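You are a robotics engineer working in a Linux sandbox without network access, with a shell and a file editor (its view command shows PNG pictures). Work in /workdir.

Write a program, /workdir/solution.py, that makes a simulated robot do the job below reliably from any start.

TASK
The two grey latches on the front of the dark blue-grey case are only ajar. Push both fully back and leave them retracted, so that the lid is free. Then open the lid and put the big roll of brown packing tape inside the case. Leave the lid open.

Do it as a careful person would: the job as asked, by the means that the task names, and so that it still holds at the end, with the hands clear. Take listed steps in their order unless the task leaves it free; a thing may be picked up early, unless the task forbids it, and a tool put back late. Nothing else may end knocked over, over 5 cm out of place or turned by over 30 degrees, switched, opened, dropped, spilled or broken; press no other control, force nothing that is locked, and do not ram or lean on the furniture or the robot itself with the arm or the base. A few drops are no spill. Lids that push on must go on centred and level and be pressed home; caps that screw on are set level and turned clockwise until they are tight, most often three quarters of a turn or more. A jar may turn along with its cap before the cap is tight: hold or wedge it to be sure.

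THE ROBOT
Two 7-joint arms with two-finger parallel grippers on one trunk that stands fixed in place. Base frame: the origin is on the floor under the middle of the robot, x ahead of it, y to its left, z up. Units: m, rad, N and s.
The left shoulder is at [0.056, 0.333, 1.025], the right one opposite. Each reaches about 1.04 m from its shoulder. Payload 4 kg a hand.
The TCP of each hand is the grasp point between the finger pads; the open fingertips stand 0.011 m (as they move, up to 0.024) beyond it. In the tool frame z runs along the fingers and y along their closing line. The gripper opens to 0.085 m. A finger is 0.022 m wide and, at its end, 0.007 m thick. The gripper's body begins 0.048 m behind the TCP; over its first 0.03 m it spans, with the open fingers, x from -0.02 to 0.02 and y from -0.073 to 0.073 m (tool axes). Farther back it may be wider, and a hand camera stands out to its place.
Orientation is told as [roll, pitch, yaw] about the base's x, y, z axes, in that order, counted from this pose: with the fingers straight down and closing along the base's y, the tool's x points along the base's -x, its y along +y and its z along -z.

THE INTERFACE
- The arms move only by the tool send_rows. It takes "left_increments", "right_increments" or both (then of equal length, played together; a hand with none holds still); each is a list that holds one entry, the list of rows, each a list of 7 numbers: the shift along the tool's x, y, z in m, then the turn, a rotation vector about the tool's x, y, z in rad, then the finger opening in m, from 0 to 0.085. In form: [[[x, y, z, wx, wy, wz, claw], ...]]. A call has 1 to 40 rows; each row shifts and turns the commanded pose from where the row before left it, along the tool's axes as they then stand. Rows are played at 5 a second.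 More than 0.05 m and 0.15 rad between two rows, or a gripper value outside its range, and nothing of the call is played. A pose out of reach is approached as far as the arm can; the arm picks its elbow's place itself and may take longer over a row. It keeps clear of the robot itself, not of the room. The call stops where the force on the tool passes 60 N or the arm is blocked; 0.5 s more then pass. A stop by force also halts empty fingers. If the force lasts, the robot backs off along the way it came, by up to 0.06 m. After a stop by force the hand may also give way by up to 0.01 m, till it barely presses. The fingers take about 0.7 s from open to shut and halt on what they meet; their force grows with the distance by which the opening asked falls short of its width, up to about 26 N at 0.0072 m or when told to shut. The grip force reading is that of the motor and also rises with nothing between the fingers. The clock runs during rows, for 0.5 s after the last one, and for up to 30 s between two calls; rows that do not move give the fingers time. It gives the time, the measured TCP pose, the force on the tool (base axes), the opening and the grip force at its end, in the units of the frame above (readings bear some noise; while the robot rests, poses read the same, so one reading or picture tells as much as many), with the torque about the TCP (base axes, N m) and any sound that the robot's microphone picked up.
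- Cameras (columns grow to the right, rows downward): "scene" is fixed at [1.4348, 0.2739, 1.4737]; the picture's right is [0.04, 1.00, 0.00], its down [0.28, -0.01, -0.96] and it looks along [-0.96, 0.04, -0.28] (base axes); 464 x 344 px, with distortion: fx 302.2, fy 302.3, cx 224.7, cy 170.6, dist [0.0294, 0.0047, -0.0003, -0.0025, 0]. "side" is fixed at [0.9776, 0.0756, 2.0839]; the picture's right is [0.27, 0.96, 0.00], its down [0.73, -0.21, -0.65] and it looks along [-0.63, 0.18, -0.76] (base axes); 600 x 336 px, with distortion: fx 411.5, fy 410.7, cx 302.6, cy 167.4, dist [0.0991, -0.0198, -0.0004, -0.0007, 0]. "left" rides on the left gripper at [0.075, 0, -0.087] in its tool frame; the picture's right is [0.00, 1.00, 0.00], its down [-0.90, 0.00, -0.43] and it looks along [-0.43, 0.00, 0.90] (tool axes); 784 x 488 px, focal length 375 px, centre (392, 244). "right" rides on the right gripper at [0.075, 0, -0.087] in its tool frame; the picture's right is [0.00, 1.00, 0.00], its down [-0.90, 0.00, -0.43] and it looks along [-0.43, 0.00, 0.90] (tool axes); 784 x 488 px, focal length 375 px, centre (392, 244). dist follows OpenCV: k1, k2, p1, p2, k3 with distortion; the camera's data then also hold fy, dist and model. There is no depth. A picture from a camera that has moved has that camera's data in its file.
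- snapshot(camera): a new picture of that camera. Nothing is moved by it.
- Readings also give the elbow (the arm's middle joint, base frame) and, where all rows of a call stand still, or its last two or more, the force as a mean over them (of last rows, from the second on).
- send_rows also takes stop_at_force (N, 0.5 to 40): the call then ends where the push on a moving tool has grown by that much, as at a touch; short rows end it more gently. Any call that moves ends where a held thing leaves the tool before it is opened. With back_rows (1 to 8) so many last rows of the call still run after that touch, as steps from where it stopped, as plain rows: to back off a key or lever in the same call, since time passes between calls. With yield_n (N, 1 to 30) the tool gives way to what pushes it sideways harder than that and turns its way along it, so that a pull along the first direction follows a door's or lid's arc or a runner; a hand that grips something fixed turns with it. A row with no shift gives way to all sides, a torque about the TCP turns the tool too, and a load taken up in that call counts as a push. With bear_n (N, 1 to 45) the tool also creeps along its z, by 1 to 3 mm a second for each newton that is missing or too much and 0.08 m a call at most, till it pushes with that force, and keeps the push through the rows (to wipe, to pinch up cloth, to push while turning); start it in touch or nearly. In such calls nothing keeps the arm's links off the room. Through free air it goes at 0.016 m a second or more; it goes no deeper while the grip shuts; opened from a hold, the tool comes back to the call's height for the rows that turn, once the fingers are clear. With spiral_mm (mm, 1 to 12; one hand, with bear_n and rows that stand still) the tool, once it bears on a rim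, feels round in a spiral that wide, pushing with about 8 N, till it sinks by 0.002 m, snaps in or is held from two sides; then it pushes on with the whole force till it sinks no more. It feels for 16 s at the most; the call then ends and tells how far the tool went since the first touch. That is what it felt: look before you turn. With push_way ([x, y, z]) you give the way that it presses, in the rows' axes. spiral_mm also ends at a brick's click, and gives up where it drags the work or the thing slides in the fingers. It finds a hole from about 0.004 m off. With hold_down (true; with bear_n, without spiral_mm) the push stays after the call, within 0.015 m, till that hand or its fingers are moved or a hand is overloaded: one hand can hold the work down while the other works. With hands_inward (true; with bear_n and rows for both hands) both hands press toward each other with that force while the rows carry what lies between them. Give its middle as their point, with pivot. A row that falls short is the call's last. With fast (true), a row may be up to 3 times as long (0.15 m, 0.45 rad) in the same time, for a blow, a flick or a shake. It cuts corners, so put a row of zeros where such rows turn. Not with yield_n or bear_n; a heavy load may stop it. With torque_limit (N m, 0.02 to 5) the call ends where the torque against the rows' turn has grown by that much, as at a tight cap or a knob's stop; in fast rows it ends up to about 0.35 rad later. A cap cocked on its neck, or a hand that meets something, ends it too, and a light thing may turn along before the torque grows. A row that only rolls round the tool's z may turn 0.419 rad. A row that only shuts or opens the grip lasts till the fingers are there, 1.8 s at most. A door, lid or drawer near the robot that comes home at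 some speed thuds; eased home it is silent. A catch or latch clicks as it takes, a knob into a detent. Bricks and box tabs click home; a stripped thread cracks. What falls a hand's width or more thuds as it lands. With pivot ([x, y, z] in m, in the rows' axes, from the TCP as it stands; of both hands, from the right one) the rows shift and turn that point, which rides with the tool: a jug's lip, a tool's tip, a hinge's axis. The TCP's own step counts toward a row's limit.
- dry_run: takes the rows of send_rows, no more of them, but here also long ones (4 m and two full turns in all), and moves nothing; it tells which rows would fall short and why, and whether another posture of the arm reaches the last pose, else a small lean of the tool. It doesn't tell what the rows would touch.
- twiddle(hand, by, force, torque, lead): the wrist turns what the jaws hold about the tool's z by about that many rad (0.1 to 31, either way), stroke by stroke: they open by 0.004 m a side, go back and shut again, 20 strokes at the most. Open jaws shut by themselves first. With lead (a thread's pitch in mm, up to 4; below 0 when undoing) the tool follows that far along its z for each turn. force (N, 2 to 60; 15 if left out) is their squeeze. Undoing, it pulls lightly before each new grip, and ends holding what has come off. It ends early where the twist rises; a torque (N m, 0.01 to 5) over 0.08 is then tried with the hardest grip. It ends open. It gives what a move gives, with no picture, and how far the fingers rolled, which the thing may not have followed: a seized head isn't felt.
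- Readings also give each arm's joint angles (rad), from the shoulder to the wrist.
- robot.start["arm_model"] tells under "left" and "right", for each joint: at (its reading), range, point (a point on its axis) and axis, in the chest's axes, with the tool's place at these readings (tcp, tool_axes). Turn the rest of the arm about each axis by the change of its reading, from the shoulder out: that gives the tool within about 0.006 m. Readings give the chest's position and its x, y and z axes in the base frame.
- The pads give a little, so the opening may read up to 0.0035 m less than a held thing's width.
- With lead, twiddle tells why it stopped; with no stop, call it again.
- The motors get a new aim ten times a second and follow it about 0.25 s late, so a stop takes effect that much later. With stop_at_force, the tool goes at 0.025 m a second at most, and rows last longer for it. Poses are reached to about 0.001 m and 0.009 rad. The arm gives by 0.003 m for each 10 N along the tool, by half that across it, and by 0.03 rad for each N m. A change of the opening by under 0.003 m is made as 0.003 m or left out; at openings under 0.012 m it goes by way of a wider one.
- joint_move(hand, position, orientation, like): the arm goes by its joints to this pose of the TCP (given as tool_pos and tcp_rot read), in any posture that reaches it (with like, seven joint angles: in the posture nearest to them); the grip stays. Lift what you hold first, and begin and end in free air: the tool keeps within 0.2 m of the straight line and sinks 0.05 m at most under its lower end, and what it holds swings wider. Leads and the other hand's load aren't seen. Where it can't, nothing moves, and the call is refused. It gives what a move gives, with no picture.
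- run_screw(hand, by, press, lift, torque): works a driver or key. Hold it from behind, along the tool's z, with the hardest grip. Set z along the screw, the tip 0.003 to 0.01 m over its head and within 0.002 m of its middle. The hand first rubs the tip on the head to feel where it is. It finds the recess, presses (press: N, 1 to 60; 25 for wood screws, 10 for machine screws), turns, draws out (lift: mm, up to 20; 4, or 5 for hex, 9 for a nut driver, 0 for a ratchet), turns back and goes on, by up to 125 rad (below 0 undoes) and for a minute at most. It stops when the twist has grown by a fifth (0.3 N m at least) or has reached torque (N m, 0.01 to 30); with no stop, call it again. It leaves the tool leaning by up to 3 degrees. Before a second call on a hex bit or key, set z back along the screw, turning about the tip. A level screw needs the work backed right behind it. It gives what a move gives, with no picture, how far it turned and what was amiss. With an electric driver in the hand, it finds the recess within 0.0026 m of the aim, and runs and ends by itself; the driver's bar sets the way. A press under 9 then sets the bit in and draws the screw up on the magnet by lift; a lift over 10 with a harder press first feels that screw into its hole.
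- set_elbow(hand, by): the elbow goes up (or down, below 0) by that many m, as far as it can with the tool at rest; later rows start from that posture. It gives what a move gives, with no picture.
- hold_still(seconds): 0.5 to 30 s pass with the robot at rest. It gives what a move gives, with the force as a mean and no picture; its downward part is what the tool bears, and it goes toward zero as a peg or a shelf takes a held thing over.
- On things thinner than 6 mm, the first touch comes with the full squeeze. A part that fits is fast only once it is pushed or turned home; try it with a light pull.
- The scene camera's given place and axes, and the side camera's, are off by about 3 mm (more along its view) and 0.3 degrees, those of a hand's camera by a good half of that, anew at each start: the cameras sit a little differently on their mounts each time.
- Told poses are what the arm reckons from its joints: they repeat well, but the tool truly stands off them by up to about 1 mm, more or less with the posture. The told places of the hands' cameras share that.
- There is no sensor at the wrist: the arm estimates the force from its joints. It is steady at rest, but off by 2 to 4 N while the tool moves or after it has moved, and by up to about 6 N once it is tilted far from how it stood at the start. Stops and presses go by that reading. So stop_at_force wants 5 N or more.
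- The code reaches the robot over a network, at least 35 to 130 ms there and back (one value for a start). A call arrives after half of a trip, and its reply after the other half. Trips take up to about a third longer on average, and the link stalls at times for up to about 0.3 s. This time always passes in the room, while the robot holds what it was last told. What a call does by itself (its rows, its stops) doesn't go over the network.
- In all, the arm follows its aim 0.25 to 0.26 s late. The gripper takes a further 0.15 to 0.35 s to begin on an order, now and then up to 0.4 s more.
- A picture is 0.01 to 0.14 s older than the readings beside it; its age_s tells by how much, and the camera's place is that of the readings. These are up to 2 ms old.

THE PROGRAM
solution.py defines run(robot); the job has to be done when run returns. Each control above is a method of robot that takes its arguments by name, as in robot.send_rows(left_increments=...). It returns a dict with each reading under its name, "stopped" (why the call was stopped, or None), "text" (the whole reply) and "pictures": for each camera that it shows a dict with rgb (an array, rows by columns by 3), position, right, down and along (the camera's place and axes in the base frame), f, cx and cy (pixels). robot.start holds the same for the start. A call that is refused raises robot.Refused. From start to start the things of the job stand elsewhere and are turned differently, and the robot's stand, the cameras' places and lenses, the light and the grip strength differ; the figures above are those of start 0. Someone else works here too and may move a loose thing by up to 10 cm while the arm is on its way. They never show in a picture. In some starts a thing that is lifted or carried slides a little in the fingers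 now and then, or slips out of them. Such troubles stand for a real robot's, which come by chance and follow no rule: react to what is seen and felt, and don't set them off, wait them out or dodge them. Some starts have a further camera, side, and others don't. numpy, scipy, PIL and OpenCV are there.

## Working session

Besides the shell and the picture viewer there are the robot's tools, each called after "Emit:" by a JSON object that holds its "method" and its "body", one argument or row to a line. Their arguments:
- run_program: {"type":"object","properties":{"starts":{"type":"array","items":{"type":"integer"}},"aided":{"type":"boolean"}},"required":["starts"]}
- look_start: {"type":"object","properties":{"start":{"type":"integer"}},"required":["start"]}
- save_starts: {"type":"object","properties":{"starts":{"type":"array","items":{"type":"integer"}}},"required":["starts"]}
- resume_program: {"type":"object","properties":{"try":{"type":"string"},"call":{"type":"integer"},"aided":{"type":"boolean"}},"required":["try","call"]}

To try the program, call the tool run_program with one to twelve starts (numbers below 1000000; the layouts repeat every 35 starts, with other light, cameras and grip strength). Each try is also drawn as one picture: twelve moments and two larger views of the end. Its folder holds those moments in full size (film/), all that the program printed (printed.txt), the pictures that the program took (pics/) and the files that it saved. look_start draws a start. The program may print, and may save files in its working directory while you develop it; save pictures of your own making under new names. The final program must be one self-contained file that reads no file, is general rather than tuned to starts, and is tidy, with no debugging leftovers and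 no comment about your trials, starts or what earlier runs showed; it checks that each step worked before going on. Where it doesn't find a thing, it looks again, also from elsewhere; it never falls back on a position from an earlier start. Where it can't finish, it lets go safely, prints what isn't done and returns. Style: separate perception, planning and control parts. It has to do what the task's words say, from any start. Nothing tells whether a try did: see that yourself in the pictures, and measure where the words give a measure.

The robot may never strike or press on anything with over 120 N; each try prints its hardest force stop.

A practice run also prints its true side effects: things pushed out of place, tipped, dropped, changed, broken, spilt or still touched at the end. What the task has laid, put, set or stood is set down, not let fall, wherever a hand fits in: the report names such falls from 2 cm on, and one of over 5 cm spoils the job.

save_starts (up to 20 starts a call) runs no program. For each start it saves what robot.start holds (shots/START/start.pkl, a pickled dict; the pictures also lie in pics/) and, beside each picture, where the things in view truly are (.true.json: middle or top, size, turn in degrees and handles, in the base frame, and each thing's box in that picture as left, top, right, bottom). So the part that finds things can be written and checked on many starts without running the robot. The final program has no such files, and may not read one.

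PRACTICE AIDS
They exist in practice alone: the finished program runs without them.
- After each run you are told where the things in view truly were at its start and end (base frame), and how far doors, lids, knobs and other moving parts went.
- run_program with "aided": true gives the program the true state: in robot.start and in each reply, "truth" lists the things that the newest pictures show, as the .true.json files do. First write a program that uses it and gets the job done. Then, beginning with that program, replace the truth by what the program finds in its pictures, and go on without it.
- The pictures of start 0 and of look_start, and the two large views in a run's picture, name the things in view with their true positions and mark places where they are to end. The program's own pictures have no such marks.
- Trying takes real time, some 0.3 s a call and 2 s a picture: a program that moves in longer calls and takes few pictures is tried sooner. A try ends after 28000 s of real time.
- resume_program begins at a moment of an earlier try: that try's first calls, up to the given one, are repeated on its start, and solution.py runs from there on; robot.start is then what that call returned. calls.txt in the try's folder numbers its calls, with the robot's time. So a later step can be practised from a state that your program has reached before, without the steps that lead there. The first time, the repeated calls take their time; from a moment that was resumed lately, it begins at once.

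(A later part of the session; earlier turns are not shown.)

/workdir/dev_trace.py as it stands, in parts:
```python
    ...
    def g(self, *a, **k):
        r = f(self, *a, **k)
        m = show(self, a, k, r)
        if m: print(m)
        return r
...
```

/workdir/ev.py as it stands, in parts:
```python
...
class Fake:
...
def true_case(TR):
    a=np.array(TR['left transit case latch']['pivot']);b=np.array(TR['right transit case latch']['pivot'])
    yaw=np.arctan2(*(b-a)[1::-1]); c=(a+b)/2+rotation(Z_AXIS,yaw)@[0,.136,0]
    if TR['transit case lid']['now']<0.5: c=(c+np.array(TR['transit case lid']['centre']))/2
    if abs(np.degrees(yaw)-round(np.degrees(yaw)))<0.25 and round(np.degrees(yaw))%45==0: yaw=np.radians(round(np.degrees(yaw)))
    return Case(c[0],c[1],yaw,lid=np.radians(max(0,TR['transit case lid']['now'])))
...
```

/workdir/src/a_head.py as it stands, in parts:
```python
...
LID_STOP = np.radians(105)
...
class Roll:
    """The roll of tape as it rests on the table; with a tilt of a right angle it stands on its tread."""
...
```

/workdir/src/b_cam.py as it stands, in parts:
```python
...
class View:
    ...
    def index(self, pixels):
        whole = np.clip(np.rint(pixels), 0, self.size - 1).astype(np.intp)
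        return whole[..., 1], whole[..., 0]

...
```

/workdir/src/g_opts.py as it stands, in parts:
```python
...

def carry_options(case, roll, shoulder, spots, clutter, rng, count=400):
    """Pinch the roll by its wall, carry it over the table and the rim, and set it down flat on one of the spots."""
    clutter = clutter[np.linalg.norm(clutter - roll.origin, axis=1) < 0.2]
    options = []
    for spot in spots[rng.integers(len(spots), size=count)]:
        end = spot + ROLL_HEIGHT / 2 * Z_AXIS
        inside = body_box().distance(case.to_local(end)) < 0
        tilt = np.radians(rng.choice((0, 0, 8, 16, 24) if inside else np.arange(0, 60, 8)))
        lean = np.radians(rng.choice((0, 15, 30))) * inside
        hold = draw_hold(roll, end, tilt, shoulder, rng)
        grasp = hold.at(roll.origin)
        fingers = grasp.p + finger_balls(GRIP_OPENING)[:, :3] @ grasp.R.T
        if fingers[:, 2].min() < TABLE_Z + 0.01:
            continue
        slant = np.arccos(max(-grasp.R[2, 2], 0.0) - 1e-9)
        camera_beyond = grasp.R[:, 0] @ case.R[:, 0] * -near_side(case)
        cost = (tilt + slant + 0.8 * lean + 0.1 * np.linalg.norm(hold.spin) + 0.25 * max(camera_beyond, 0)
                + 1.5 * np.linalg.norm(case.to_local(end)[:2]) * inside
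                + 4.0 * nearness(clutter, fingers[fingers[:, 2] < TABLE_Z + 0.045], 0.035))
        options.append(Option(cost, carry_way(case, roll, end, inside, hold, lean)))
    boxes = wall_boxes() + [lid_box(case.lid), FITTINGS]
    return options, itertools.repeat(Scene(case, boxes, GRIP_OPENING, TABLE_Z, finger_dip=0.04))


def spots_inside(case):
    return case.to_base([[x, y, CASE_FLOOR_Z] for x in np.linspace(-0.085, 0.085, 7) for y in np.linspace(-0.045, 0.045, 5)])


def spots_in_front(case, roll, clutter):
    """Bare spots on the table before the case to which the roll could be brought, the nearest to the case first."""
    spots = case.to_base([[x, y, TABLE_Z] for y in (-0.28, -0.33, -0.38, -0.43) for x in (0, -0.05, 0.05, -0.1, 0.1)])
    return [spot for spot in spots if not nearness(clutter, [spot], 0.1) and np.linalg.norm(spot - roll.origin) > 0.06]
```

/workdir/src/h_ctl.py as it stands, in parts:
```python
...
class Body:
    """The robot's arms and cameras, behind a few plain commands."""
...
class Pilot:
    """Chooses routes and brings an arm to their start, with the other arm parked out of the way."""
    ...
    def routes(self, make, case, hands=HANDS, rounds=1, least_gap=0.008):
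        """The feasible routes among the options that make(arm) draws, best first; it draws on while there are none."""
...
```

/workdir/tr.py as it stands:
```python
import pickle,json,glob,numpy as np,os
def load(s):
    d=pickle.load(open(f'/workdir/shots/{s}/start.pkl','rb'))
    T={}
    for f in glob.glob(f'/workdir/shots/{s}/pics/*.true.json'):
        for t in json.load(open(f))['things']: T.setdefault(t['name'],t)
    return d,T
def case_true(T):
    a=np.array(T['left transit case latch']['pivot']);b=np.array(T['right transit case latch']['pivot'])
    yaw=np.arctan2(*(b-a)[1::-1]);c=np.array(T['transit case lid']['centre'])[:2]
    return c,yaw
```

Emit:
{"method": "run_program", "body": {
  "starts": [105,106,107,108,109,110,111,112,113,114,115,116]
}}

```text
start 105: the program ran to its end; ended at 156 s after 79 calls; force stops 0; side effects: none; picture: runs/032_start105/film.png
truly, at the start (base frame, m): left transit case latch middle [0.227, 0.685, 1.035], turned to 25.0 degrees (shut 0.0, open 80.0); right transit case latch middle [0.411, 0.869, 1.035], turned to 25.0 degrees (shut 0.0, open 80.0); transit case lid middle [0.211, 0.885, 1.102], turned to -0.0 degrees (shut 0.0, open 105.0); packing tape roll middle [0.503, 0.471, 0.824], turned -1.0 degrees; transit case middle [0.216, 0.88, 0.925], turned 45.0 degrees
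truly, at the end (base frame, m): left transit case latch middle [0.229, 0.682, 1.016], turned to 80.0 degrees (shut 0.0, open 80.0); right transit case latch middle [0.413, 0.865, 1.016], turned to 80.0 degrees (shut 0.0, open 80.0); transit case lid middle [0.054, 1.041, 1.168], turned to 105.0 degrees (shut 0.0, open 105.0); packing tape roll middle [0.177, 0.902, 0.832], turned 40.0 degrees; transit case middle [0.215, 0.879, 0.925], turned 45.0 degrees
truly, parts that move: left transit case latch turns from 0 (shut) to 80 (open) degrees: 25 at the start, 25 to 80 on the way, 80 at the end; right transit case latch turns from 0 (shut) to 80 (open) degrees: 25 at the start, 25 to 80 on the way, 80 at the end; transit case lid turns from 0 (shut) to 105 (open) degrees: -0 at the start, -0 to 105 on the way, 105 at the end
t0 371 r 0.27 0.08    L-0.13 25: 0.65 (0.27)measure True (0.2098 0.8847 45.02 lid 0)
t17 60 l 0.74 0.52  ev 0.77 lid 0   L-0.13 25: 0.77 (0.31)   L-0.13 75: 0.77 (0.31)latch True (0.2111 0.8848 45.02 lid 0)
t46 65 l 0.69 0.63  ev 0.74 lid 0   L+0.13 25: 0.99 (0.66)   L+0.13 75: 0.87 (0.54)latch True (0.2113 0.8848 44.96 lid 0)
t58 23 l 2.88 1.42  ev 0.67 lid 0 ev 0.81 lid 105roll (array([0.505, 0.471, 0.824]), 0, 0)
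t92 736 l 0.55 0.33 pick True w 0.0207
 ev 0.77 lid 105  t127 to lower False place 7.5 err [0. 0. 0.] F [1.0, 1.4, -0.3] w 0.000 stopped in row 6 (left hand): the held thing left  ['heard: thud']
roll None
t131 426 r 0.34 0.13  ev 0.81 lid 105   L-0.13 80: 0.74 (0.25)   L+0.13 80: 0.65 (0.28)Done: both latches are retracted, the lid is open and the roll is in the case.
cpu 26

start 106: the program ran to its end; ended at 157 s after 75 calls; force stops 0; side effects: none; picture: runs/032_start106/film.png
truly, at the start (base frame, m): left transit case latch middle [0.555, -0.091, 1.035], turned to 25.0 degrees (shut 0.0, open 80.0); right transit case latch middle [0.729, -0.284, 1.035], turned to 25.0 degrees (shut 0.0, open 80.0); transit case lid middle [0.755, -0.086, 1.102], turned to -0.0 degrees (shut 0.0, open 105.0); packing tape roll middle [0.431, -0.476, 0.824], turned 97.0 degrees; transit case middle [0.75, -0.091, 0.925], turned -48.0 degrees
truly, at the end (base frame, m): left transit case latch middle [0.553, -0.093, 1.016], turned to 80.0 degrees (shut 0.0, open 80.0); right transit case latch middle [0.727, -0.287, 1.016], turned to 80.0 degrees (shut 0.0, open 80.0); transit case lid middle [0.92, 0.062, 1.168], turned to 105.0 degrees (shut 0.0, open 105.0); packing tape roll middle [0.7, -0.022, 0.832], turned 137.0 degrees; transit case middle [0.75, -0.09, 0.925], turned -48.0 degrees
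truly, parts that move: left transit case latch turns from 0 (shut) to 80 (open) degrees: 25 at the start, 25 to 80 on the way, 80 at the end; right transit case latch turns from 0 (shut) to 80 (open) degrees: 25 at the start, 25 to 80 on the way, 80 at the end; transit case lid turns from 0 (shut) to 105 (open) degrees: -0 at the start, -0 to 105 on the way, 105 at the end
t0 533 r 0.10 0.04    L-0.13 20: 0.83 (0.41)measure True (0.7560 -0.0881 311.76 lid 0)
t18 144 r 0.85 0.63  ev 0.64 lid 0   L-0.13 25: 0.95 (0.67)   L-0.13 75: 0.88 (0.33)latch True (0.7560 -0.0869 311.81 lid 0)
t34 108 r 0.57 0.52  ev 0.69 lid 0   L+0.13 25: 0.71 (0.23)   L+0.13 80: 0.68 (0.40)latch True (0.7565 -0.0863 311.84 lid 0)
t47 283 l 1.34 0.18   HOP left failed want [ 1.437 -0.863  0.703  0.78   1.783  1.739 -1.418] have [ 1.197 -0.625  1.377  0.792  0.963  1.368 -1.332] None
  REFUSED it found no way there; nothing moved
  HOP left failed want [ 1.566 -0.034  0.506  1.377  1.528  0.839 -1.203] have [ 1.312 -0.302  0.949  1.08   1.166  1.061 -1.241] None
 ev 0.56 lid 0 ev 0.84 lid 105roll (array([ 0.428, -0.474,  0.824]), 0, 0)
t98 130 r 1.58 1.27 pick True w 0.0205
  t129 to over True place 7 err [-3.  0.  3.] F [0.4, 1.9, -5.3] w 0.021  []
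 ev 0.82 lid 105 set 0 roll None
t142 526 r 0.25 0.11  ev 0.85 lid 105   L-0.13 80: 0.74 (0.25)   L+0.13 80: 0.55 (0.24)Done: both latches are retracted, the lid is open and the roll is in the case.
cpu 23

start 107: the program ran to its end; ended at 215 s after 102 calls; force stops 0; side effects: none; picture: runs/032_start107/film.png
truly, at the start (base frame, m): left transit case latch middle [0.578, 0.137, 1.035], turned to 25.0 degrees (shut 0.0, open 80.0); right transit case latch middle [0.838, 0.152, 1.035], turned to 25.0 degrees (shut 0.0, open 80.0); transit case lid middle [0.699, 0.296, 1.102], turned to -0.0 degrees (shut 0.0, open 105.0); packing tape roll middle [0.74, -0.327, 0.824], turned 153.0 degrees; transit case middle [0.699, 0.29, 0.925], turned 3.0 degrees
truly, at the end (base frame, m): left transit case latch middle [0.578, 0.133, 1.016], turned to 80.0 degrees (shut 0.0, open 80.0); right transit case latch middle [0.838, 0.149, 1.016], turned to 80.0 degrees (shut 0.0, open 80.0); transit case lid middle [0.686, 0.517, 1.168], turned to 105.0 degrees (shut 0.0, open 105.0); packing tape roll middle [0.695, 0.317, 0.832], turned -112.0 degrees; transit case middle [0.699, 0.29, 0.925], turned 3.0 degrees
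truly, parts that move: left transit case latch turns from 0 (shut) to 80 (open) degrees: 25 at the start, 25 to 80 on the way, 80 at the end; right transit case latch turns from 0 (shut) to 80 (open) degrees: 25 at the start, 25 to 80 on the way, 80 at the end; transit case lid turns from 0 (shut) to 105 (open) degrees: -0 at the start, -0 to 105 on the way, 105 at the end
t0 393 r 0.31 0.06    L-0.13 25: 0.95 (0.67)measure True (0.6966 0.2972 363.36 lid 0)
t18 127 r 0.79 0.52  ev 0.66 lid 0   L-0.13 25: 0.77 (0.13)   L-0.13 80: 0.60 (0.28)latch True (0.6976 0.2976 363.50 lid 0)
t38 50 r 1.30 0.84  ev 0.63 lid 0   L+0.13 25: 0.78 (0.22)   L+0.13 80: 0.77 (0.27)latch True (0.6973 0.2971 363.43 lid 0)
t55 1038 l 0.81 0.04  ev 0.45 lid 0 ev 0.77 lid 105roll (array([ 0.738, -0.328,  0.824]), 0, 0)
t106 0 [] t106 561 r 0.45 0.34 pick True w 0.0194
 ev 0.78 lid 105 set 1 roll (array([0.615, 0.012, 0.824]), 0, 0)
t150 164 l 0.78 0.59 pick True w 0.0209
 ev 0.75 lid 105 set 1 roll None
t196 495 r 0.17 0.01  ev 0.79 lid 105   L-0.13 80: 0.90 (0.72)   L+0.13 80: 0.61 (0.14)Done: both latches are retracted, the lid is open and the roll is in the case.
cpu 41

start 108: the program ran to its end; ended at 158 s after 75 calls; force stops 0; side effects: none; picture: runs/032_start108/film.png
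truly, at the start (base frame, m): left transit case latch middle [0.568, -0.296, 1.035], turned to 25.0 degrees (shut 0.0, open 80.0); right transit case latch middle [0.756, -0.476, 1.035], turned to 25.0 degrees (shut 0.0, open 80.0); transit case lid middle [0.767, -0.276, 1.102], turned to -0.0 degrees (shut 0.0, open 105.0); packing tape roll middle [0.326, -0.474, 0.824], turned 83.0 degrees; transit case middle [0.763, -0.281, 0.925], turned -44.0 degrees; insulating tape middle [0.561, -0.561, 0.809], turned -45.0 degrees
truly, at the end (base frame, m): left transit case latch middle [0.566, -0.299, 1.016], turned to 80.0 degrees (shut 0.0, open 80.0); right transit case latch middle [0.754, -0.479, 1.016], turned to 80.0 degrees (shut 0.0, open 80.0); transit case lid middle [0.92, -0.116, 1.168], turned to 105.0 degrees (shut 0.0, open 105.0); packing tape roll middle [0.697, -0.268, 0.832], turned 127.0 degrees; transit case middle [0.763, -0.281, 0.925], turned -44.0 degrees
truly, parts that move: left transit case latch turns from 0 (shut) to 80 (open) degrees: 25 at the start, 25 to 80 on the way, 80 at the end; right transit case latch turns from 0 (shut) to 80 (open) degrees: 25 at the start, 25 to 80 on the way, 80 at the end; transit case lid turns from 0 (shut) to 105 (open) degrees: -0 at the start, -0 to 105 on the way, 105 at the end
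t0 348 r 0.17 0.08    L-0.13 25: 0.91 (0.54)measure True (0.7688 -0.2754 316.11 lid 0)
t14 109 r 0.71 0.52  ev 0.67 lid 0   L-0.13 25: 0.70 (0.25)   L-0.13 80: 0.71 (0.23)latch True (0.7692 -0.2756 316.09 lid 0)
t32 68 r 0.64 0.52  ev 0.66 lid 0   L+0.13 25: 0.76 (0.27)   L+0.13 80: 0.70 (0.24)latch True (0.7692 -0.2768 316.08 lid 0)
t46 239 l 1.46 0.15   REFUSED it found no way there; nothing moved
  HOP left failed want [ 1.279  0.158  0.345  1.297  1.913  1.111 -1.206] have [ 1.115 -0.452  0.307  0.993  1.717  1.454 -1.127] None
  REFUSED it found no way there; nothing moved
  HOP left failed want [ 1.362 -0.116  0.271  1.151  2.3    1.122 -1.19 ] have [ 1.115 -0.452  0.307  0.993  1.717  1.454 -1.127] None
 ev 0.49 lid 0 ev 0.82 lid 105roll (array([ 0.329, -0.472,  0.824]), -1, 0)
t103 184 r 1.20 0.78 pick True w 0.0200
 ev 0.78 lid 105 set 0 roll None
t148 451 r 0.20 0.08  ev 0.82 lid 105   L-0.13 75: 0.91 (0.56)   L+0.13 80: 0.66 (0.16)Done: both latches are retracted, the lid is open and the roll is in the case.
cpu 29

start 109: the program ran to its end; ended at 175 s after 84 calls; force stops 0; side effects: none; picture: runs/032_start109/film.png
truly, at the start (base frame, m): left transit case latch middle [0.337, 0.576, 1.035], turned to 25.0 degrees (shut 0.0, open 80.0); right transit case latch middle [0.52, 0.759, 1.035], turned to 25.0 degrees (shut 0.0, open 80.0); transit case lid middle [0.321, 0.775, 1.102], turned to -0.0 degrees (shut 0.0, open 105.0); packing tape roll middle [0.53, 0.546, 0.824], turned 98.0 degrees; transit case middle [0.326, 0.77, 0.925], turned 45.0 degrees
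truly, at the end (base frame, m): left transit case latch middle [0.338, 0.572, 1.016], turned to 80.0 degrees (shut 0.0, open 80.0); right transit case latch middle [0.522, 0.756, 1.016], turned to 80.0 degrees (shut 0.0, open 80.0); transit case lid middle [0.164, 0.931, 1.168], turned to 105.0 degrees (shut 0.0, open 105.0); packing tape roll middle [0.305, 0.791, 0.832], turned 146.0 degrees; transit case middle [0.325, 0.77, 0.925], turned 45.0 degrees
truly, parts that move: left transit case latch turns from 0 (shut) to 80 (open) degrees: 25 at the start, 25 to 80 on the way, 80 at the end; right transit case latch turns from 0 (shut) to 80 (open) degrees: 25 at the start, 25 to 80 on the way, 80 at the end; transit case lid turns from 0 (shut) to 105 (open) degrees: -0 at the start, -0 to 105 on the way, 105 at the end
t0 279 r 0.28 0.08    L-0.13 25: 0.73 (0.25)measure True (0.3213 0.7752 45.07 lid 0)
t22 95 l 0.91 0.63  ev 0.72 lid 0   L-0.13 25: 0.75 (0.12)   L-0.13 80: 0.68 (0.24)latch True (0.3211 0.7733 44.95 lid 0)
t48 52 l 1.13 0.73  ev 0.71 lid 0   L+0.13 25: 0.98 (0.77)   L+0.13 75: 0.95 (0.56)latch True (0.3206 0.7745 45.00 lid 0)
t71 182 l 1.99 1.20  ev 0.67 lid 0 ev 0.81 lid 105roll (array([0.528, 0.543, 0.824]), 0, 0)
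t106 654 l 0.50 0.33 pick True w 0.0208
 ev 0.75 lid 105 set 1 roll None
t149 322 r 0.39 0.19  ev 0.82 lid 105   L-0.13 75: 0.84 (0.25)   L+0.13 80: 0.58 (0.25)Done: both latches are retracted, the lid is open and the roll is in the case.
cpu 29

start 110: the program ran to its end; ended at 149 s after 74 calls; force stops 0; side effects: none; picture: runs/032_start110/film.png
truly, at the start (base frame, m): left transit case latch middle [0.546, -0.147, 1.035], turned to 25.0 degrees (shut 0.0, open 80.0); right transit case latch middle [0.73, -0.331, 1.035], turned to 25.0 degrees (shut 0.0, open 80.0); transit case lid middle [0.745, -0.132, 1.102], turned to -0.0 degrees (shut 0.0, open 105.0); packing tape roll middle [0.668, -0.408, 0.824], turned 94.0 degrees; transit case middle [0.741, -0.136, 0.925], turned -45.0 degrees; insulating tape middle [0.527, -0.527, 0.809], turned -45.0 degrees
truly, at the end (base frame, m): left transit case latch middle [0.543, -0.15, 1.016], turned to 80.0 degrees (shut 0.0, open 80.0); right transit case latch middle [0.727, -0.333, 1.016], turned to 80.0 degrees (shut 0.0, open 80.0); transit case lid middle [0.902, 0.026, 1.168], turned to 105.0 degrees (shut 0.0, open 105.0); packing tape roll middle [0.712, -0.127, 0.832], turned 129.0 degrees; transit case middle [0.741, -0.136, 0.925], turned -45.0 degrees
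truly, parts that move: left transit case latch turns from 0 (shut) to 80 (open) degrees: 25 at the start, 25 to 80 on the way, 80 at the end; right transit case latch turns from 0 (shut) to 80 (open) degrees: 25 at the start, 25 to 80 on the way, 80 at the end; transit case lid turns from 0 (shut) to 105 (open) degrees: -0 at the start, -0 to 105 on the way, 105 at the end
t0 415 r 0.32 0.12    L-0.13 25: 0.97 (0.53)measure True (0.7472 -0.1323 314.89 lid 0)
t16 148 r 0.88 0.63  ev 0.77 lid 0   L-0.13 25: 0.75 (0.17)   L-0.13 80: 0.65 (0.22)latch True (0.7464 -0.1311 315.04 lid 0)
t36 88 r 0.58 0.52  ev 0.74 lid 0   L+0.13 25: 0.76 (0.29)   L+0.13 75: 0.72 (0.33)latch True (0.7465 -0.1311 315.06 lid 0)
t49 385 l 1.24 0.08  ev 0.56 lid 0 ev 0.83 lid 105roll (array([ 0.669, -0.408,  0.824]), 0, 0)
t94 179 r 1.39 0.95 pick True w 0.0203
 ev 0.79 lid 105 set 4 roll None
t138 478 r 0.36 0.24  ev 0.82 lid 105   L-0.13 75: 1.02 (0.94)   L+0.13 80: 0.68 (0.18)Done: both latches are retracted, the lid is open and the roll is in the case.
cpu 22

start 111: the program ran to its end; ended at 151 s after 68 calls; force stops 0; side effects: none; picture: runs/032_start111/film.png
truly, at the start (base frame, m): left transit case latch middle [0.644, 0.242, 1.035], turned to 25.0 degrees (shut 0.0, open 80.0); right transit case latch middle [0.903, 0.234, 1.035], turned to 25.0 degrees (shut 0.0, open 80.0); transit case lid middle [0.778, 0.39, 1.102], turned to -0.0 degrees (shut 0.0, open 105.0); packing tape roll middle [0.651, -0.14, 0.824], turned -50.0 degrees; transit case middle [0.778, 0.384, 0.925], turned -2.0 degrees
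truly, at the end (base frame, m): left transit case latch middle [0.643, 0.238, 1.016], turned to 80.0 degrees (shut 0.0, open 80.0); right transit case latch middle [0.903, 0.231, 1.016], turned to 80.0 degrees (shut 0.0, open 80.0); transit case lid middle [0.784, 0.612, 1.168], turned to 105.0 degrees (shut 0.0, open 105.0); packing tape roll middle [0.982, 0.206, 0.824], turned 22.0 degrees; transit case middle [0.778, 0.384, 0.925], turned -2.0 degrees
truly, parts that move: left transit case latch turns from 0 (shut) to 80 (open) degrees: 25 at the start, 25 to 80 on the way, 80 at the end; right transit case latch turns from 0 (shut) to 80 (open) degrees: 25 at the start, 25 to 80 on the way, 80 at the end; transit case lid turns from 0 (shut) to 105 (open) degrees: -0 at the start, -0 to 105 on the way, 105 at the end
t0 423 l 0.30 0.09    L-0.13 20: 0.76 (0.32)measure True (0.7775 0.3908 358.37 lid 0)
t16 136 r 0.80 0.52  ev 0.73 lid 0   L-0.13 25: 0.67 (0.30)   L-0.13 80: 0.68 (0.23)latch True (0.7781 0.3909 358.37 lid 0)
t42 21 l 2.06 0.94  ev 0.69 lid 0   L+0.13 20: 0.63 (0.09)   L+0.13 75: 0.58 (0.11)latch True (0.7779 0.3906 358.35 lid 0)
t71 686 l 0.85 0.19  ev 0.58 lid 0 ev 0.82 lid 105roll (array([ 0.651, -0.139,  0.824]), 0, 0)
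t100 157 l 1.41 1.25 pick True w 0.0216
  t124 to over False place 6.5 err [0. 0. 0.] F [-0.3, 0.6, 2.0] w 0.000 stopped in row 21 (left hand): the held thing left ['heard: thud']
roll (array([0.98 , 0.208, 0.824]), 0, 0)
t130 0 [] t130 0 [] t130 0 [] t130 0 [] t130 0 [] Stopped: the roll is out of reach. Not done: put the roll inside; leave the latches retracted and the lid open.
cpu 35

start 112: the program ran to its end; ended at 166 s after 82 calls; force stops 0; side effects: none; picture: runs/032_start112/film.png
truly, at the start (base frame, m): left transit case latch middle [0.201, 0.6, 1.035], turned to 25.0 degrees (shut 0.0, open 80.0); right transit case latch middle [0.385, 0.784, 1.035], turned to 25.0 degrees (shut 0.0, open 80.0); transit case lid middle [0.185, 0.799, 1.102], turned to -0.0 degrees (shut 0.0, open 105.0); packing tape roll middle [0.473, 0.354, 0.824], turned 69.0 degrees; transit case middle [0.19, 0.794, 0.925], turned 45.0 degrees
truly, at the end (base frame, m): left transit case latch middle [0.203, 0.596, 1.016], turned to 80.0 degrees (shut 0.0, open 80.0); right transit case latch middle [0.387, 0.78, 1.016], turned to 80.0 degrees (shut 0.0, open 80.0); transit case lid middle [0.028, 0.955, 1.168], turned to 105.0 degrees (shut 0.0, open 105.0); packing tape roll middle [0.094, 0.774, 0.832], turned 109.0 degrees; transit case middle [0.189, 0.794, 0.925], turned 45.0 degrees
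truly, parts that move: left transit case latch turns from 0 (shut) to 80 (open) degrees: 25 at the start, 25 to 80 on the way, 80 at the end; right transit case latch turns from 0 (shut) to 80 (open) degrees: 25 at the start, 25 to 80 on the way, 80 at the end; transit case lid turns from 0 (shut) to 105 (open) degrees: -0 at the start, -0 to 105 on the way, 105 at the end
t0 283 r 0.24 0.06    L-0.13 25: 0.58 (0.34)measure True (0.1828 0.7996 45.01 lid 0)
t16 71 l 0.88 0.52  ev 0.72 lid 0   L-0.13 25: 0.68 (0.20)   L-0.13 75: 0.68 (0.23)latch True (0.1831 0.7996 44.96 lid 0)
t46 69 l 0.71 0.63  ev 0.73 lid 0   L+0.13 25: 0.71 (0.12)   L+0.13 80: 0.63 (0.27)latch True (0.1829 0.7997 45.00 lid 0)
t58 13 l 2.47 1.59  ev 0.71 lid 0 ev 0.84 lid 105roll (array([0.47 , 0.353, 0.824]), 1, 0)
t95 674 l 0.56 0.43 pick True w 0.0208
  t130 to over True place 7 err [3. 1. 1.] F [-0.8, -1.0, -1.9] w 0.021  []
 ev 0.80 lid 105 set 0 roll None
t143 315 r 0.32 0.12  ev 0.82 lid 105   L-0.13 75: 0.79 (0.26)   L+0.13 80: 0.52 (0.24)Done: both latches are retracted, the lid is open and the roll is in the case.
cpu 26

start 113: the program ran to its end; ended at 233 s after 112 calls; force stops 0; side effects: none; picture: runs/032_start113/film.png
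truly, at the start (base frame, m): left transit case latch middle [0.655, 0.198, 1.035], turned to 25.0 degrees (shut 0.0, open 80.0); right transit case latch middle [0.915, 0.204, 1.035], turned to 25.0 degrees (shut 0.0, open 80.0); transit case lid middle [0.781, 0.353, 1.102], turned to -0.0 degrees (shut 0.0, open 105.0); packing tape roll middle [0.732, -0.2, 0.824], turned 26.0 degrees; transit case middle [0.781, 0.347, 0.925], turned 1.0 degrees
truly, at the end (base frame, m): left transit case latch middle [0.655, 0.194, 1.016], turned to 80.0 degrees (shut 0.0, open 80.0); right transit case latch middle [0.915, 0.201, 1.016], turned to 80.0 degrees (shut 0.0, open 80.0); transit case lid middle [0.775, 0.575, 1.168], turned to 105.0 degrees (shut 0.0, open 105.0); packing tape roll middle [0.753, 0.351, 0.832], turned 61.0 degrees; transit case middle [0.781, 0.347, 0.925], turned 1.0 degrees
truly, parts that move: left transit case latch turns from 0 (shut) to 80 (open) degrees: 25 at the start, 25 to 80 on the way, 80 at the end; right transit case latch turns from 0 (shut) to 80 (open) degrees: 25 at the start, 25 to 80 on the way, 80 at the end; transit case lid turns from 0 (shut) to 105 (open) degrees: -0 at the start, -0 to 105 on the way, 105 at the end
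t0 365 r 0.33 0.08    L-0.13 20: 0.65 (0.17)measure True (0.7820 0.3533 1.37 lid 0)
t20 128 r 0.70 0.52  ev 0.67 lid 0   L-0.13 25: 0.68 (0.31)   L-0.13 80: 0.65 (0.28)latch True (0.7818 0.3532 1.28 lid 0)
t38 8 l 2.07 0.94  ev 0.70 lid 0   L+0.13 25: 0.70 (0.15)   L+0.13 75: 0.63 (0.19)latch True (0.7817 0.3533 1.28 lid 0)
t77 946 l 0.64 0.19  ev 0.52 lid 0 ev 0.79 lid 105roll (array([ 0.73 , -0.2  ,  0.824]), 1, 0)
t108 0 [] t108 474 r 0.95 0.56 pick True w 0.0216
 ev 0.77 lid 105 set -1 roll (array([0.69 , 0.071, 0.824]), 0, 0)
t157 121 l 1.39 0.71 pick True w 0.0208
 ev 0.76 lid 105 set 1 roll None
t212 387 r 0.24 0.06  ev 0.80 lid 105   L-0.13 80: 0.87 (0.68)   L+0.13 80: 0.63 (0.09)Done: both latches are retracted, the lid is open and the roll is in the case.
cpu 32

start 114: the program ran to its end; ended at 156 s after 72 calls; force stops 0; side effects: none; picture: runs/032_start114/film.png
truly, at the start (base frame, m): left transit case latch middle [0.481, -0.223, 1.035], turned to 25.0 degrees (shut 0.0, open 80.0); right transit case latch middle [0.665, -0.407, 1.035], turned to 25.0 degrees (shut 0.0, open 80.0); transit case lid middle [0.68, -0.208, 1.102], turned to -0.0 degrees (shut 0.0, open 105.0); packing tape roll middle [0.335, -0.502, 0.824], turned -164.0 degrees; transit case middle [0.676, -0.212, 0.925], turned -45.0 degrees; insulating tape middle [0.462, -0.603, 0.809], turned -45.0 degrees
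truly, at the end (base frame, m): left transit case latch middle [0.478, -0.226, 1.016], turned to 80.0 degrees (shut 0.0, open 80.0); right transit case latch middle [0.662, -0.41, 1.016], turned to 80.0 degrees (shut 0.0, open 80.0); transit case lid middle [0.837, -0.051, 1.168], turned to 105.0 degrees (shut 0.0, open 105.0); packing tape roll middle [0.653, -0.118, 0.832], turned 103.0 degrees; transit case middle [0.676, -0.212, 0.925], turned -45.0 degrees
truly, parts that move: left transit case latch turns from 0 (shut) to 80 (open) degrees: 25 at the start, 25 to 80 on the way, 80 at the end; right transit case latch turns from 0 (shut) to 80 (open) degrees: 25 at the start, 25 to 80 on the way, 80 at the end; transit case lid turns from 0 (shut) to 105 (open) degrees: -0 at the start, -0 to 105 on the way, 105 at the end
t0 332 r 0.23 0.08    L-0.13 25: 0.96 (0.66)measure True (0.6813 -0.2060 314.87 lid 0)
t17 85 r 1.04 0.63  ev 0.74 lid 0   L-0.13 25: 0.70 (0.11)   L-0.13 80: 0.68 (0.20)latch True (0.6798 -0.2072 315.24 lid 0)
t37 76 r 0.58 0.52  ev 0.74 lid 0   L+0.13 25: 0.78 (0.22)   L+0.13 80: 0.76 (0.23)latch True (0.6796 -0.2075 315.03 lid 0)
t50 284 l 1.45 0.08   TRAVEL failed
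 ev 0.63 lid 0 ev 0.85 lid 105roll (array([ 0.332, -0.5  ,  0.824]), 0, 0)
t96 528 r 0.63 0.52 pick True w 0.0200
 ev 0.83 lid 105 set 0 roll None
t142 430 r 0.35 0.12  ev 0.86 lid 105   L-0.13 75: 0.93 (0.84)   L+0.13 80: 0.57 (0.22)Done: both latches are retracted, the lid is open and the roll is in the case.
cpu 26

start 115: the program ran to its end; ended at 221 s after 105 calls; force stops 0; side effects: none; picture: runs/032_start115/film.png
truly, at the start (base frame, m): left transit case latch middle [0.308, 0.551, 1.035], turned to 25.0 degrees (shut 0.0, open 80.0); right transit case latch middle [0.497, 0.73, 1.035], turned to 25.0 degrees (shut 0.0, open 80.0); transit case lid middle [0.298, 0.751, 1.102], turned to -0.0 degrees (shut 0.0, open 105.0); packing tape roll middle [0.375, 0.411, 0.824], turned -146.0 degrees; transit case middle [0.303, 0.746, 0.925], turned 43.0 degrees
truly, at the end (base frame, m): left transit case latch middle [0.31, 0.548, 1.016], turned to 80.0 degrees (shut 0.0, open 80.0); right transit case latch middle [0.499, 0.726, 1.016], turned to 80.0 degrees (shut 0.0, open 80.0); transit case lid middle [0.146, 0.911, 1.168], turned to 105.0 degrees (shut 0.0, open 105.0); packing tape roll middle [0.318, 0.737, 0.832], turned -81.0 degrees; transit case middle [0.302, 0.745, 0.925], turned 43.0 degrees
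truly, parts that move: left transit case latch turns from 0 (shut) to 80 (open) degrees: 25 at the start, 25 to 80 on the way, 80 at the end; right transit case latch turns from 0 (shut) to 80 (open) degrees: 25 at the start, 25 to 80 on the way, 80 at the end; transit case lid turns from 0 (shut) to 105 (open) degrees: -0 at the start, -0 to 105 on the way, 105 at the end
t0 269 r 0.24 0.06    L-0.13 25: 0.71 (0.34)measure True (0.2983 0.7504 43.27 lid 0)
t26 105 l 0.81 0.63  ev 0.77 lid 0   L-0.13 25: 0.71 (0.09)   L-0.13 80: 0.68 (0.28)latch True (0.2982 0.7496 43.23 lid 0)
t53 53 l 0.92 0.63   REFUSED it found no way there; nothing moved
  HOP left failed want [-1.064  0.604  1.175  0.335  1.486  1.742  0.433] have [-1.669 -0.346  0.087  1.012  0.585  1.581 -1.073] None
 ev 0.75 lid 0   L+0.13 25: 0.96 (0.69)   L+0.13 75: 0.92 (0.59)latch True (0.2982 0.7501 43.26 lid 0)
t76 109 l 1.80 1.20  ev 0.72 lid 0 ev 0.84 lid 105roll (array([0.375, 0.408, 0.824]), 0, 0)
t112 381 l 0.52 0.39 pick False w 0.0518
roll (array([0.461, 0.401, 0.824]), 0, 0)
t132 747 l 0.43 0.39 pick True w 0.0182
  t156 to over False place 5.5 err [0. 0. 0.] F [1.3, 1.6, -0.5] w 0.000 stopped in row 9 (left hand): the held thing left  ['heard: thud']
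roll (array([0.462, 0.444, 0.824]), 0, 0)
t162 713 l 0.43 0.37 pick True w 0.0208
 ev 0.82 lid 105  t192 to lower False place 8.5 err [0. 0. 0.] F [0.0, 1.2, -1.3] w 0.000 stopped in row 11 (left hand): the held thing left []
roll None
t198 332 r 0.34 0.16  ev 0.83 lid 105   L-0.13 80: 0.78 (0.36)   L+0.13 80: 0.55 (0.28)Done: both latches are retracted, the lid is open and the roll is in the case.
cpu 40

start 116: the program ran to its end; ended at 178 s after 90 calls; force stops 0; side effects: none; picture: runs/032_start116/film.png
truly, at the start (base frame, m): left transit case latch middle [0.595, -0.105, 1.035], turned to 25.0 degrees (shut 0.0, open 80.0); right transit case latch middle [0.855, -0.105, 1.035], turned to 25.0 degrees (shut 0.0, open 80.0); transit case lid middle [0.725, 0.047, 1.102], turned to -0.0 degrees (shut 0.0, open 105.0); packing tape roll middle [0.695, -0.374, 0.824], turned 96.0 degrees; transit case middle [0.725, 0.04, 0.925], turned 0.0 degrees
truly, at the end (base frame, m): left transit case latch middle [0.595, -0.108, 1.016], turned to 80.0 degrees (shut 0.0, open 80.0); right transit case latch middle [0.855, -0.108, 1.016], turned to 80.0 degrees (shut 0.0, open 80.0); transit case lid middle [0.725, 0.269, 1.168], turned to 105.0 degrees (shut 0.0, open 105.0); packing tape roll middle [0.723, 0.029, 0.832], turned 126.0 degrees; transit case middle [0.725, 0.041, 0.925], turned 0.0 degrees
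truly, parts that move: left transit case latch turns from 0 (shut) to 80 (open) degrees: 25 at the start, 25 to 80 on the way, 80 at the end; right transit case latch turns from 0 (shut) to 80 (open) degrees: 25 at the start, 25 to 80 on the way, 80 at the end; transit case lid turns from 0 (shut) to 105 (open) degrees: -0 at the start, -0 to 105 on the way, 105 at the end
t0 294 r 0.23 0.04    L-0.13 25: 0.69 (0.35)measure True (0.7245 0.0470 0.03 lid 0)
t15 108 r 0.76 0.52  ev 0.70 lid 0   L-0.13 25: 0.71 (0.24)   L-0.13 80: 0.75 (0.26)latch True (0.7256 0.0489 -0.01 lid 0)
t34 37 r 0.90 0.73  ev 0.71 lid 0   L+0.13 25: 0.94 (0.76)   L+0.13 75: 0.88 (0.50)latch True (0.7251 0.0482 -0.05 lid 0)
t47 848 l 1.18 0.11  ev 0.60 lid 0 ev 0.81 lid 105roll (array([ 0.695, -0.376,  0.824]), 0, 0)
t91 130 r 1.69 0.88 pick False w 0.0528
roll (array([ 0.637, -0.331,  0.824]), 0, 0)
t121 123 r 1.50 0.85 pick True w 0.0204
 ev 0.78 lid 105 set 0 roll None
t156 336 r 0.28 0.09  ev 0.82 lid 105   L-0.13 80: 0.81 (0.36)   L+0.13 80: 0.61 (0.21)Done: both latches are retracted, the lid is open and the roll is in the case.
cpu 27
```

View /workdir/runs/032_start111/film.png

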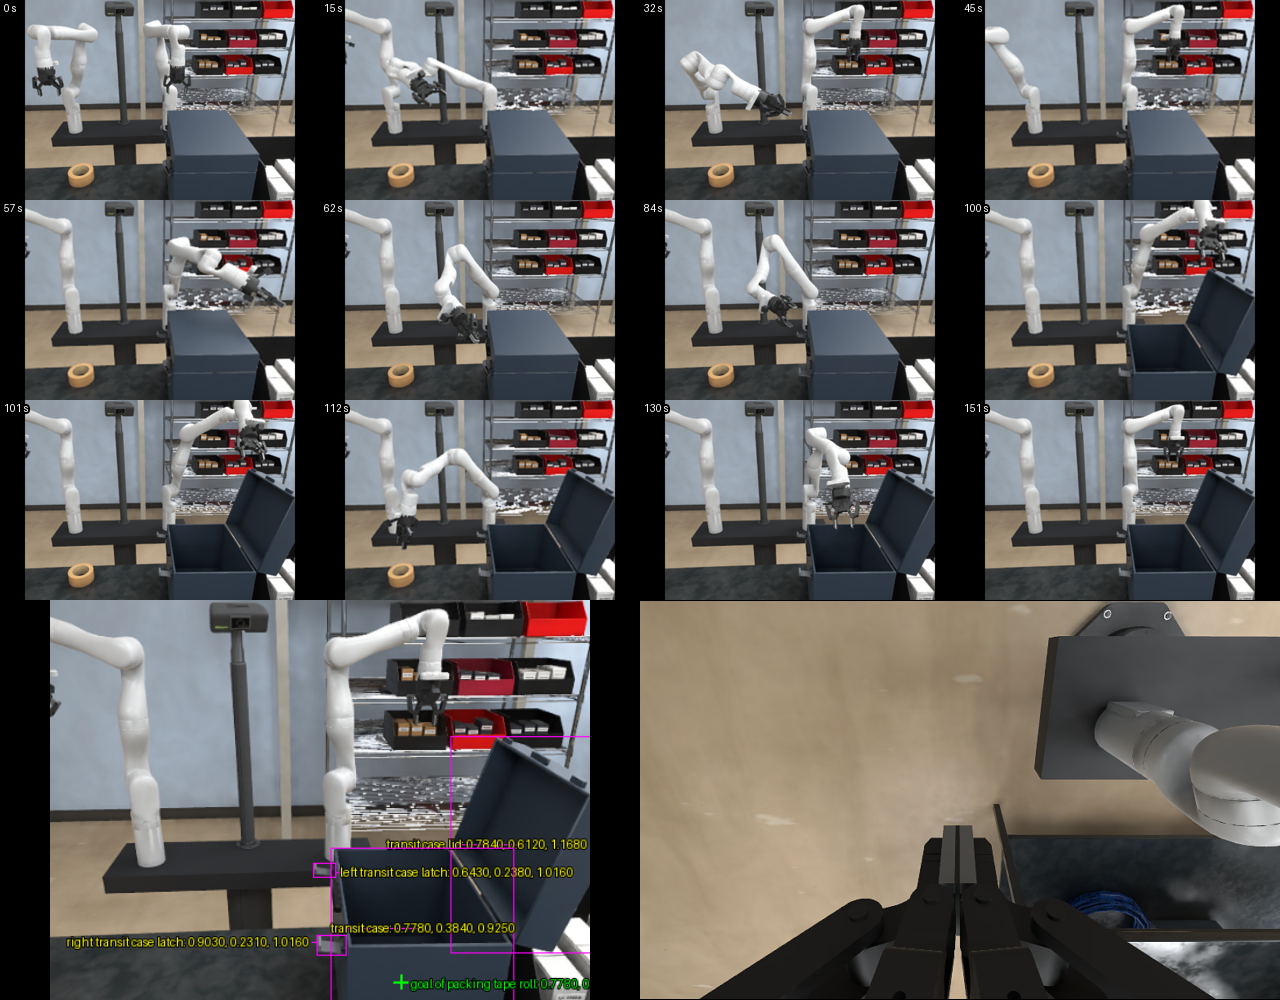

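```bash
cd /workdir && tail -22 runs/032_start111/calls.txt | cut -c1-200; cat t10.py; cat ev.py | head -50
```

```text
47 100.4 s snapshot
48 100.5 s snapshot
49 100.6 s snapshot
50 105.8 s send_rows
51 107.8 s joint_move
52 111.0 s joint_move
53 112.0 s send_rows
54 112.0 s snapshot
55 113.5 s send_rows
56 113.5 s snapshot
57 114.4 s send_rows
58 117.0 s send_rows
59 118.7 s send_rows
60 119.9 s send_rows
61 124.5 s send_rows
62 126.3 s send_rows
63 129.6 s send_rows
64 129.6 s snapshot
65 129.7 s snapshot
66 129.8 s snapshot
67 146.8 s joint_move
68 150.7 s joint_move
exec(open('ev.py').read())
rng=np.random.default_rng(0)
for s in (0,1,3,4,7,14,16,25,28):
    st,T=load(s); body=Body(Fake(st)); P=Pilot(body,rng); case=true_case(T)
    routes=P.routes(lambda arm: lid_options(case,rng),case,rounds=3)
    out=[]
    for r in routes[:4]:
        arm=body.arms[r.hand]; q0=P.parking(r.hand,case); caps=P.capsules(other(r.hand),P.parking(other(r.hand),case))
        t=time.time()
        out.append(''.join(str(len(plan_transit(arm,q0,r.start,free_air(case),caps,rng) or [])) for _ in range(5))+' %.1fs'%((time.time()-t)/5))
    print(s,len(routes),out,flush=True)
import glob,pickle,sys,time
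exec(''.join(open(f).read() for f in sorted(glob.glob('/workdir/src/[a-h]*.py'))))
from tr import load,case_true
np.set_printoptions(precision=1,suppress=True,linewidth=200)
class Fake:
    def __init__(s,start): s.start=start
def true_case(TR):
    a=np.array(TR['left transit case latch']['pivot']);b=np.array(TR['right transit case latch']['pivot'])
    yaw=np.arctan2(*(b-a)[1::-1]); c=(a+b)/2+rotation(Z_AXIS,yaw)@[0,.136,0]
    if TR['transit case lid']['now']<0.5: c=(c+np.array(TR['transit case lid']['centre']))/2
    if abs(np.degrees(yaw)-round(np.degrees(yaw)))<0.25 and round(np.degrees(yaw))%45==0: yaw=np.radians(round(np.degrees(yaw)))
    return Case(c[0],c[1],yaw,lid=np.radians(max(0,TR['transit case lid']['now'])))
def first_views(folder,body):
    import json
    out=[]
    for c in ('scene','side'):
        p=json.load(open(f'{folder}/pics/000_{c}.json')); p['rgb']=cv2.imread(f'{folder}/pics/000_{c}.png')[...,::-1].copy()
        out.append(body.view(c,p))
    return out
def entries(pattern,tags):
    for f in sorted(glob.glob(f'/workdir/runs/{pattern}/log.pkl')):
        s=int(f.split('start')[1].split('/')[0]); body=Body(Fake(load(s%35)[0])); body.first=first_views(f[:-8],body)
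        for i,(tag,cam,pic,reading,TR) in enumerate(pickle.load(open(f,'rb'))):
            if tag in tags:
                body.reading=reading
                yield f.split('/')[3]+':%d'%i,tag,cam,body.view(cam,pic),TR,body
def draw(view,pts,name=None,col=(0,255,0),g=0.6):
    im=(255*(view.rgb[...,::-1]/255.)**g).astype(np.uint8).copy(); im[view.hidden]=im[view.hidden]//2+np.uint8([0,0,60])
    px,ok=view.project(pts)
    for p in px[ok]: cv2.circle(im,(int(round(p[0])),int(round(p[1]))),1,col,-1)
    if name: cv2.putText(im,name,(5,18),0,0.6,(0,255,255),2)
    return im
def sheet(ims,cols,k,out='v/a.png'):
    H=max(i.shape[0] for i in ims);W=max(i.shape[1] for i in ims)
    ims=[cv2.copyMakeBorder(i,0,H-i.shape[0],0,W-i.shape[1],0) for i in ims]
    while len(ims)%cols: ims.append(np.zeros_like(ims[0]))
    cv2.imwrite(out,cv2.resize(np.vstack([np.hstack(ims[i:i+cols]) for i in range(0,len(ims),cols)]),None,fx=k,fy=k,interpolation=cv2.INTER_AREA))
import json,re
def run_views(folder):
    """yield (file, log entry, View, Case) of an unaided traced run"""
    L=pickle.load(open(folder+'/views.pkl','rb')); files=sorted(glob.glob(folder+'/pics/*.png'))
    s=int(folder.split('start')[1]); body=Body(Fake(load(s%35)[0]))
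    files=[f'{folder}/pics/000_{e["cam"]}.png' for e in L if e['by'][-1:]==['__init__']]+[f for f in files if '/000_' not in f]
    for f,e in zip(files,L):
        assert e['cam'] in f,(f,e['cam'])
        p=json.load(open(f[:-4]+'.json')); p['rgb']=cv2.imread(f)[...,::-1].copy()
        body.reading=e['reading']; body.mounts[e['cam']].error=e['error'].copy()
        yield f,e,body.view(e['cam'],p),e['case'] and Case(*e['case'])
```

```bash
cd /workdir && cat > t11.py <<'E'
import sys
exec(open('ev.py').read())
src=open('src/g_opts.py').read()
def variant(leans,tilts):
    s=src[src.index('def carry_options('):src.index('def spots_inside(')].replace('(0, 15, 30)',leans).replace('(0, 0, 8, 16, 24)',tilts)
    d=dict(globals()); exec(s,d); return d['carry_options']
level=variant('(0,)','(0,8,16,24,32)')
def desc(routes):
    if not routes: return '-'.ljust(30)
    r=routes[0]; w=dict(r.option.way); t=np.degrees(np.arccos(min(1,-w['grasp'].R[2,2]))); 
    Rr=w['over'].R@w['grasp'].R.T; l=np.degrees(np.arccos(min(1,Rr[2,2])))
    return ('%s n%d t%.0f l%.0f c%.2f/%.2f'%(r.hand[0],len(routes),t,l,r.cost,r.option.cost)).ljust(30)
rng=np.random.default_rng(0); none=np.zeros((0,3))
for s in map(int,sys.argv[1:]):
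    st,T=load(s); body=Body(Fake(st)); P=Pilot(body,rng); case=replace(true_case(T),lid=LID_STOP)
    roll=Roll(*T['packing tape roll']['centre'][:2])
    R=lambda f,roll,spots,n: P.routes(lambda arm: f(case,roll,arm.shoulder,np.array(spots),none,rng),case,rounds=n)
    a=R(carry_options,roll,spots_inside(case),2); b=R(level,roll,spots_inside(case),2)
    out=desc(a)+desc(b)
    if not b or b[0].cost>1.8:
        c=R(carry_options,roll,spots_in_front(case,roll,none)[:5],1)
        if c:
            e=c[0].option.way[-1][1]; g=dict(c[0].option.way)['grasp']; mid=e.p+e.R@g.R.T@(roll.origin-g.p)
            r2=Roll(*mid[:2]); out+='stage '+desc(c)+desc(R(level,r2,spots_inside(case),2))
    print(s,out,flush=True)
E
(python3 t11.py $(seq 0 2 34) > v/t11a.txt 2>&1 & python3 t11.py $(seq 1 2 33) > v/t11b.txt 2>&1; wait); sort -n v/t11a.txt v/t11b.txt
```

```text
0 l n930 t0 l15 c0.47/0.38      l n611 t8 l0 c1.05/0.48       
1 r n121 t0 l30 c1.40/0.49      r n4 t24 l0 c4.16/1.32        stage r n591 t0 l0 c0.08/0.01       r n1 t24 l0 c3.60/0.98        
2 -                             -                             stage r n636 t0 l0 c0.73/0.04       l n50 t24 l0 c2.04/0.91       
3 r n146 t0 l30 c1.61/0.84      r n14 t8 l0 c2.88/0.76        stage r n248 t0 l0 c0.45/0.19       r n13 t24 l0 c2.37/1.00       
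4 l n538 t0 l15 c0.63/0.30      l n412 t0 l0 c1.13/0.09       
5 r n145 t16 l15 c1.32/1.05     r n4 t24 l0 c2.90/1.14        stage r n694 t0 l0 c0.32/0.03       r n6 t24 l0 c3.19/1.10        
6 l n86 t16 l30 c1.44/1.11      l n58 t24 l0 c2.60/1.11       stage l n593 t24 l0 c0.99/0.87      l n29 t24 l0 c2.56/0.92       
7 l n704 t0 l15 c0.47/0.36      l n596 t0 l0 c0.85/0.25       
8 -                             l n20 t32 l0 c3.16/1.32       stage r n403 t16 l0 c0.82/0.65      l n21 t24 l0 c2.74/1.02       
9 r n492 t0 l15 c0.75/0.58      r n195 t24 l0 c1.65/1.13      
10 l n310 t0 l30 c0.81/0.60      l n281 t0 l0 c1.23/0.16       
11 r n157 t8 l30 c1.60/1.01      r n2 t24 l0 c3.65/0.94        stage r n658 t0 l0 c0.26/0.03       r n3 t16 l0 c3.51/1.00        
12 r n272 t0 l30 c1.05/0.84      r n24 t16 l0 c2.30/0.97       stage r n292 t0 l0 c0.11/0.01       r n55 t24 l0 c1.84/0.90       
13 l n411 t8 l15 c1.04/0.65      l n167 t16 l0 c1.50/0.87      
14 r n519 t0 l15 c0.79/0.29      r n312 t8 l0 c1.37/0.54       
15 -                             l n1 t32 l0 c3.86/1.45        stage r n493 t32 l0 c1.49/1.16      l n34 t24 l0 c2.20/0.87       
16 r n377 t8 l15 c1.00/0.59      r n148 t24 l0 c1.60/0.92      
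17 r n166 t0 l15 c1.24/0.61      r n36 t16 l0 c2.36/0.85       stage r n671 t0 l0 c0.17/0.01       r n33 t16 l0 c2.21/0.85       
18 -                             -                             stage r n310 t32 l0 c1.51/1.16      -                             
19 r n138 t16 l15 c1.23/0.90     r n60 t24 l0 c1.82/0.88       stage r n533 t8 l0 c0.46/0.31       r n57 t16 l0 c1.76/0.95       
20 r n347 t0 l15 c0.73/0.45      r n135 t16 l0 c1.46/0.60      
21 r n260 t8 l15 c1.00/0.64      r n92 t16 l0 c1.57/0.98       
22 r n213 t0 l30 c0.93/0.74      r n12 t16 l0 c2.91/0.98       stage r n274 t0 l0 c0.33/0.01       r n24 t16 l0 c2.14/0.97       
23 l n542 t8 l15 c1.04/0.80      l n550 t8 l0 c1.19/0.51       
24 r n62 t16 l15 c1.87/1.12      -                             stage r n699 t0 l0 c0.08/0.01       -                             
25 r n258 t0 l15 c1.27/0.46      r n72 t8 l0 c1.74/0.56        
26 -                             -                             stage r n87 t48 l0 c2.85/1.87       -                             
27 r n24 t24 l30 c2.71/1.60      -                             stage r n549 t0 l0 c0.53/0.04       -                             
28 r n376 t0 l30 c0.99/0.86      r n67 t16 l0 c2.02/0.70       stage r n539 t0 l0 c0.06/0.01       r n61 t16 l0 c1.82/0.95       
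29 l n398 t16 l15 c1.31/0.97     l n408 t16 l0 c1.35/0.64      
30 l n357 t8 l15 c1.07/0.70      l n142 t16 l0 c1.56/0.60      
31 l n307 t16 l15 c1.25/0.97     l n403 t16 l0 c1.27/0.72      
32 r n28 t8 l30 c2.08/1.07       -                             stage r n532 t0 l0 c0.51/0.15       -                             
33 l n28 t24 l15 c2.83/1.23      l n69 t32 l0 c1.70/1.29       
34 r n395 t0 l30 c0.74/0.63      r n147 t16 l0 c1.66/0.65      
```

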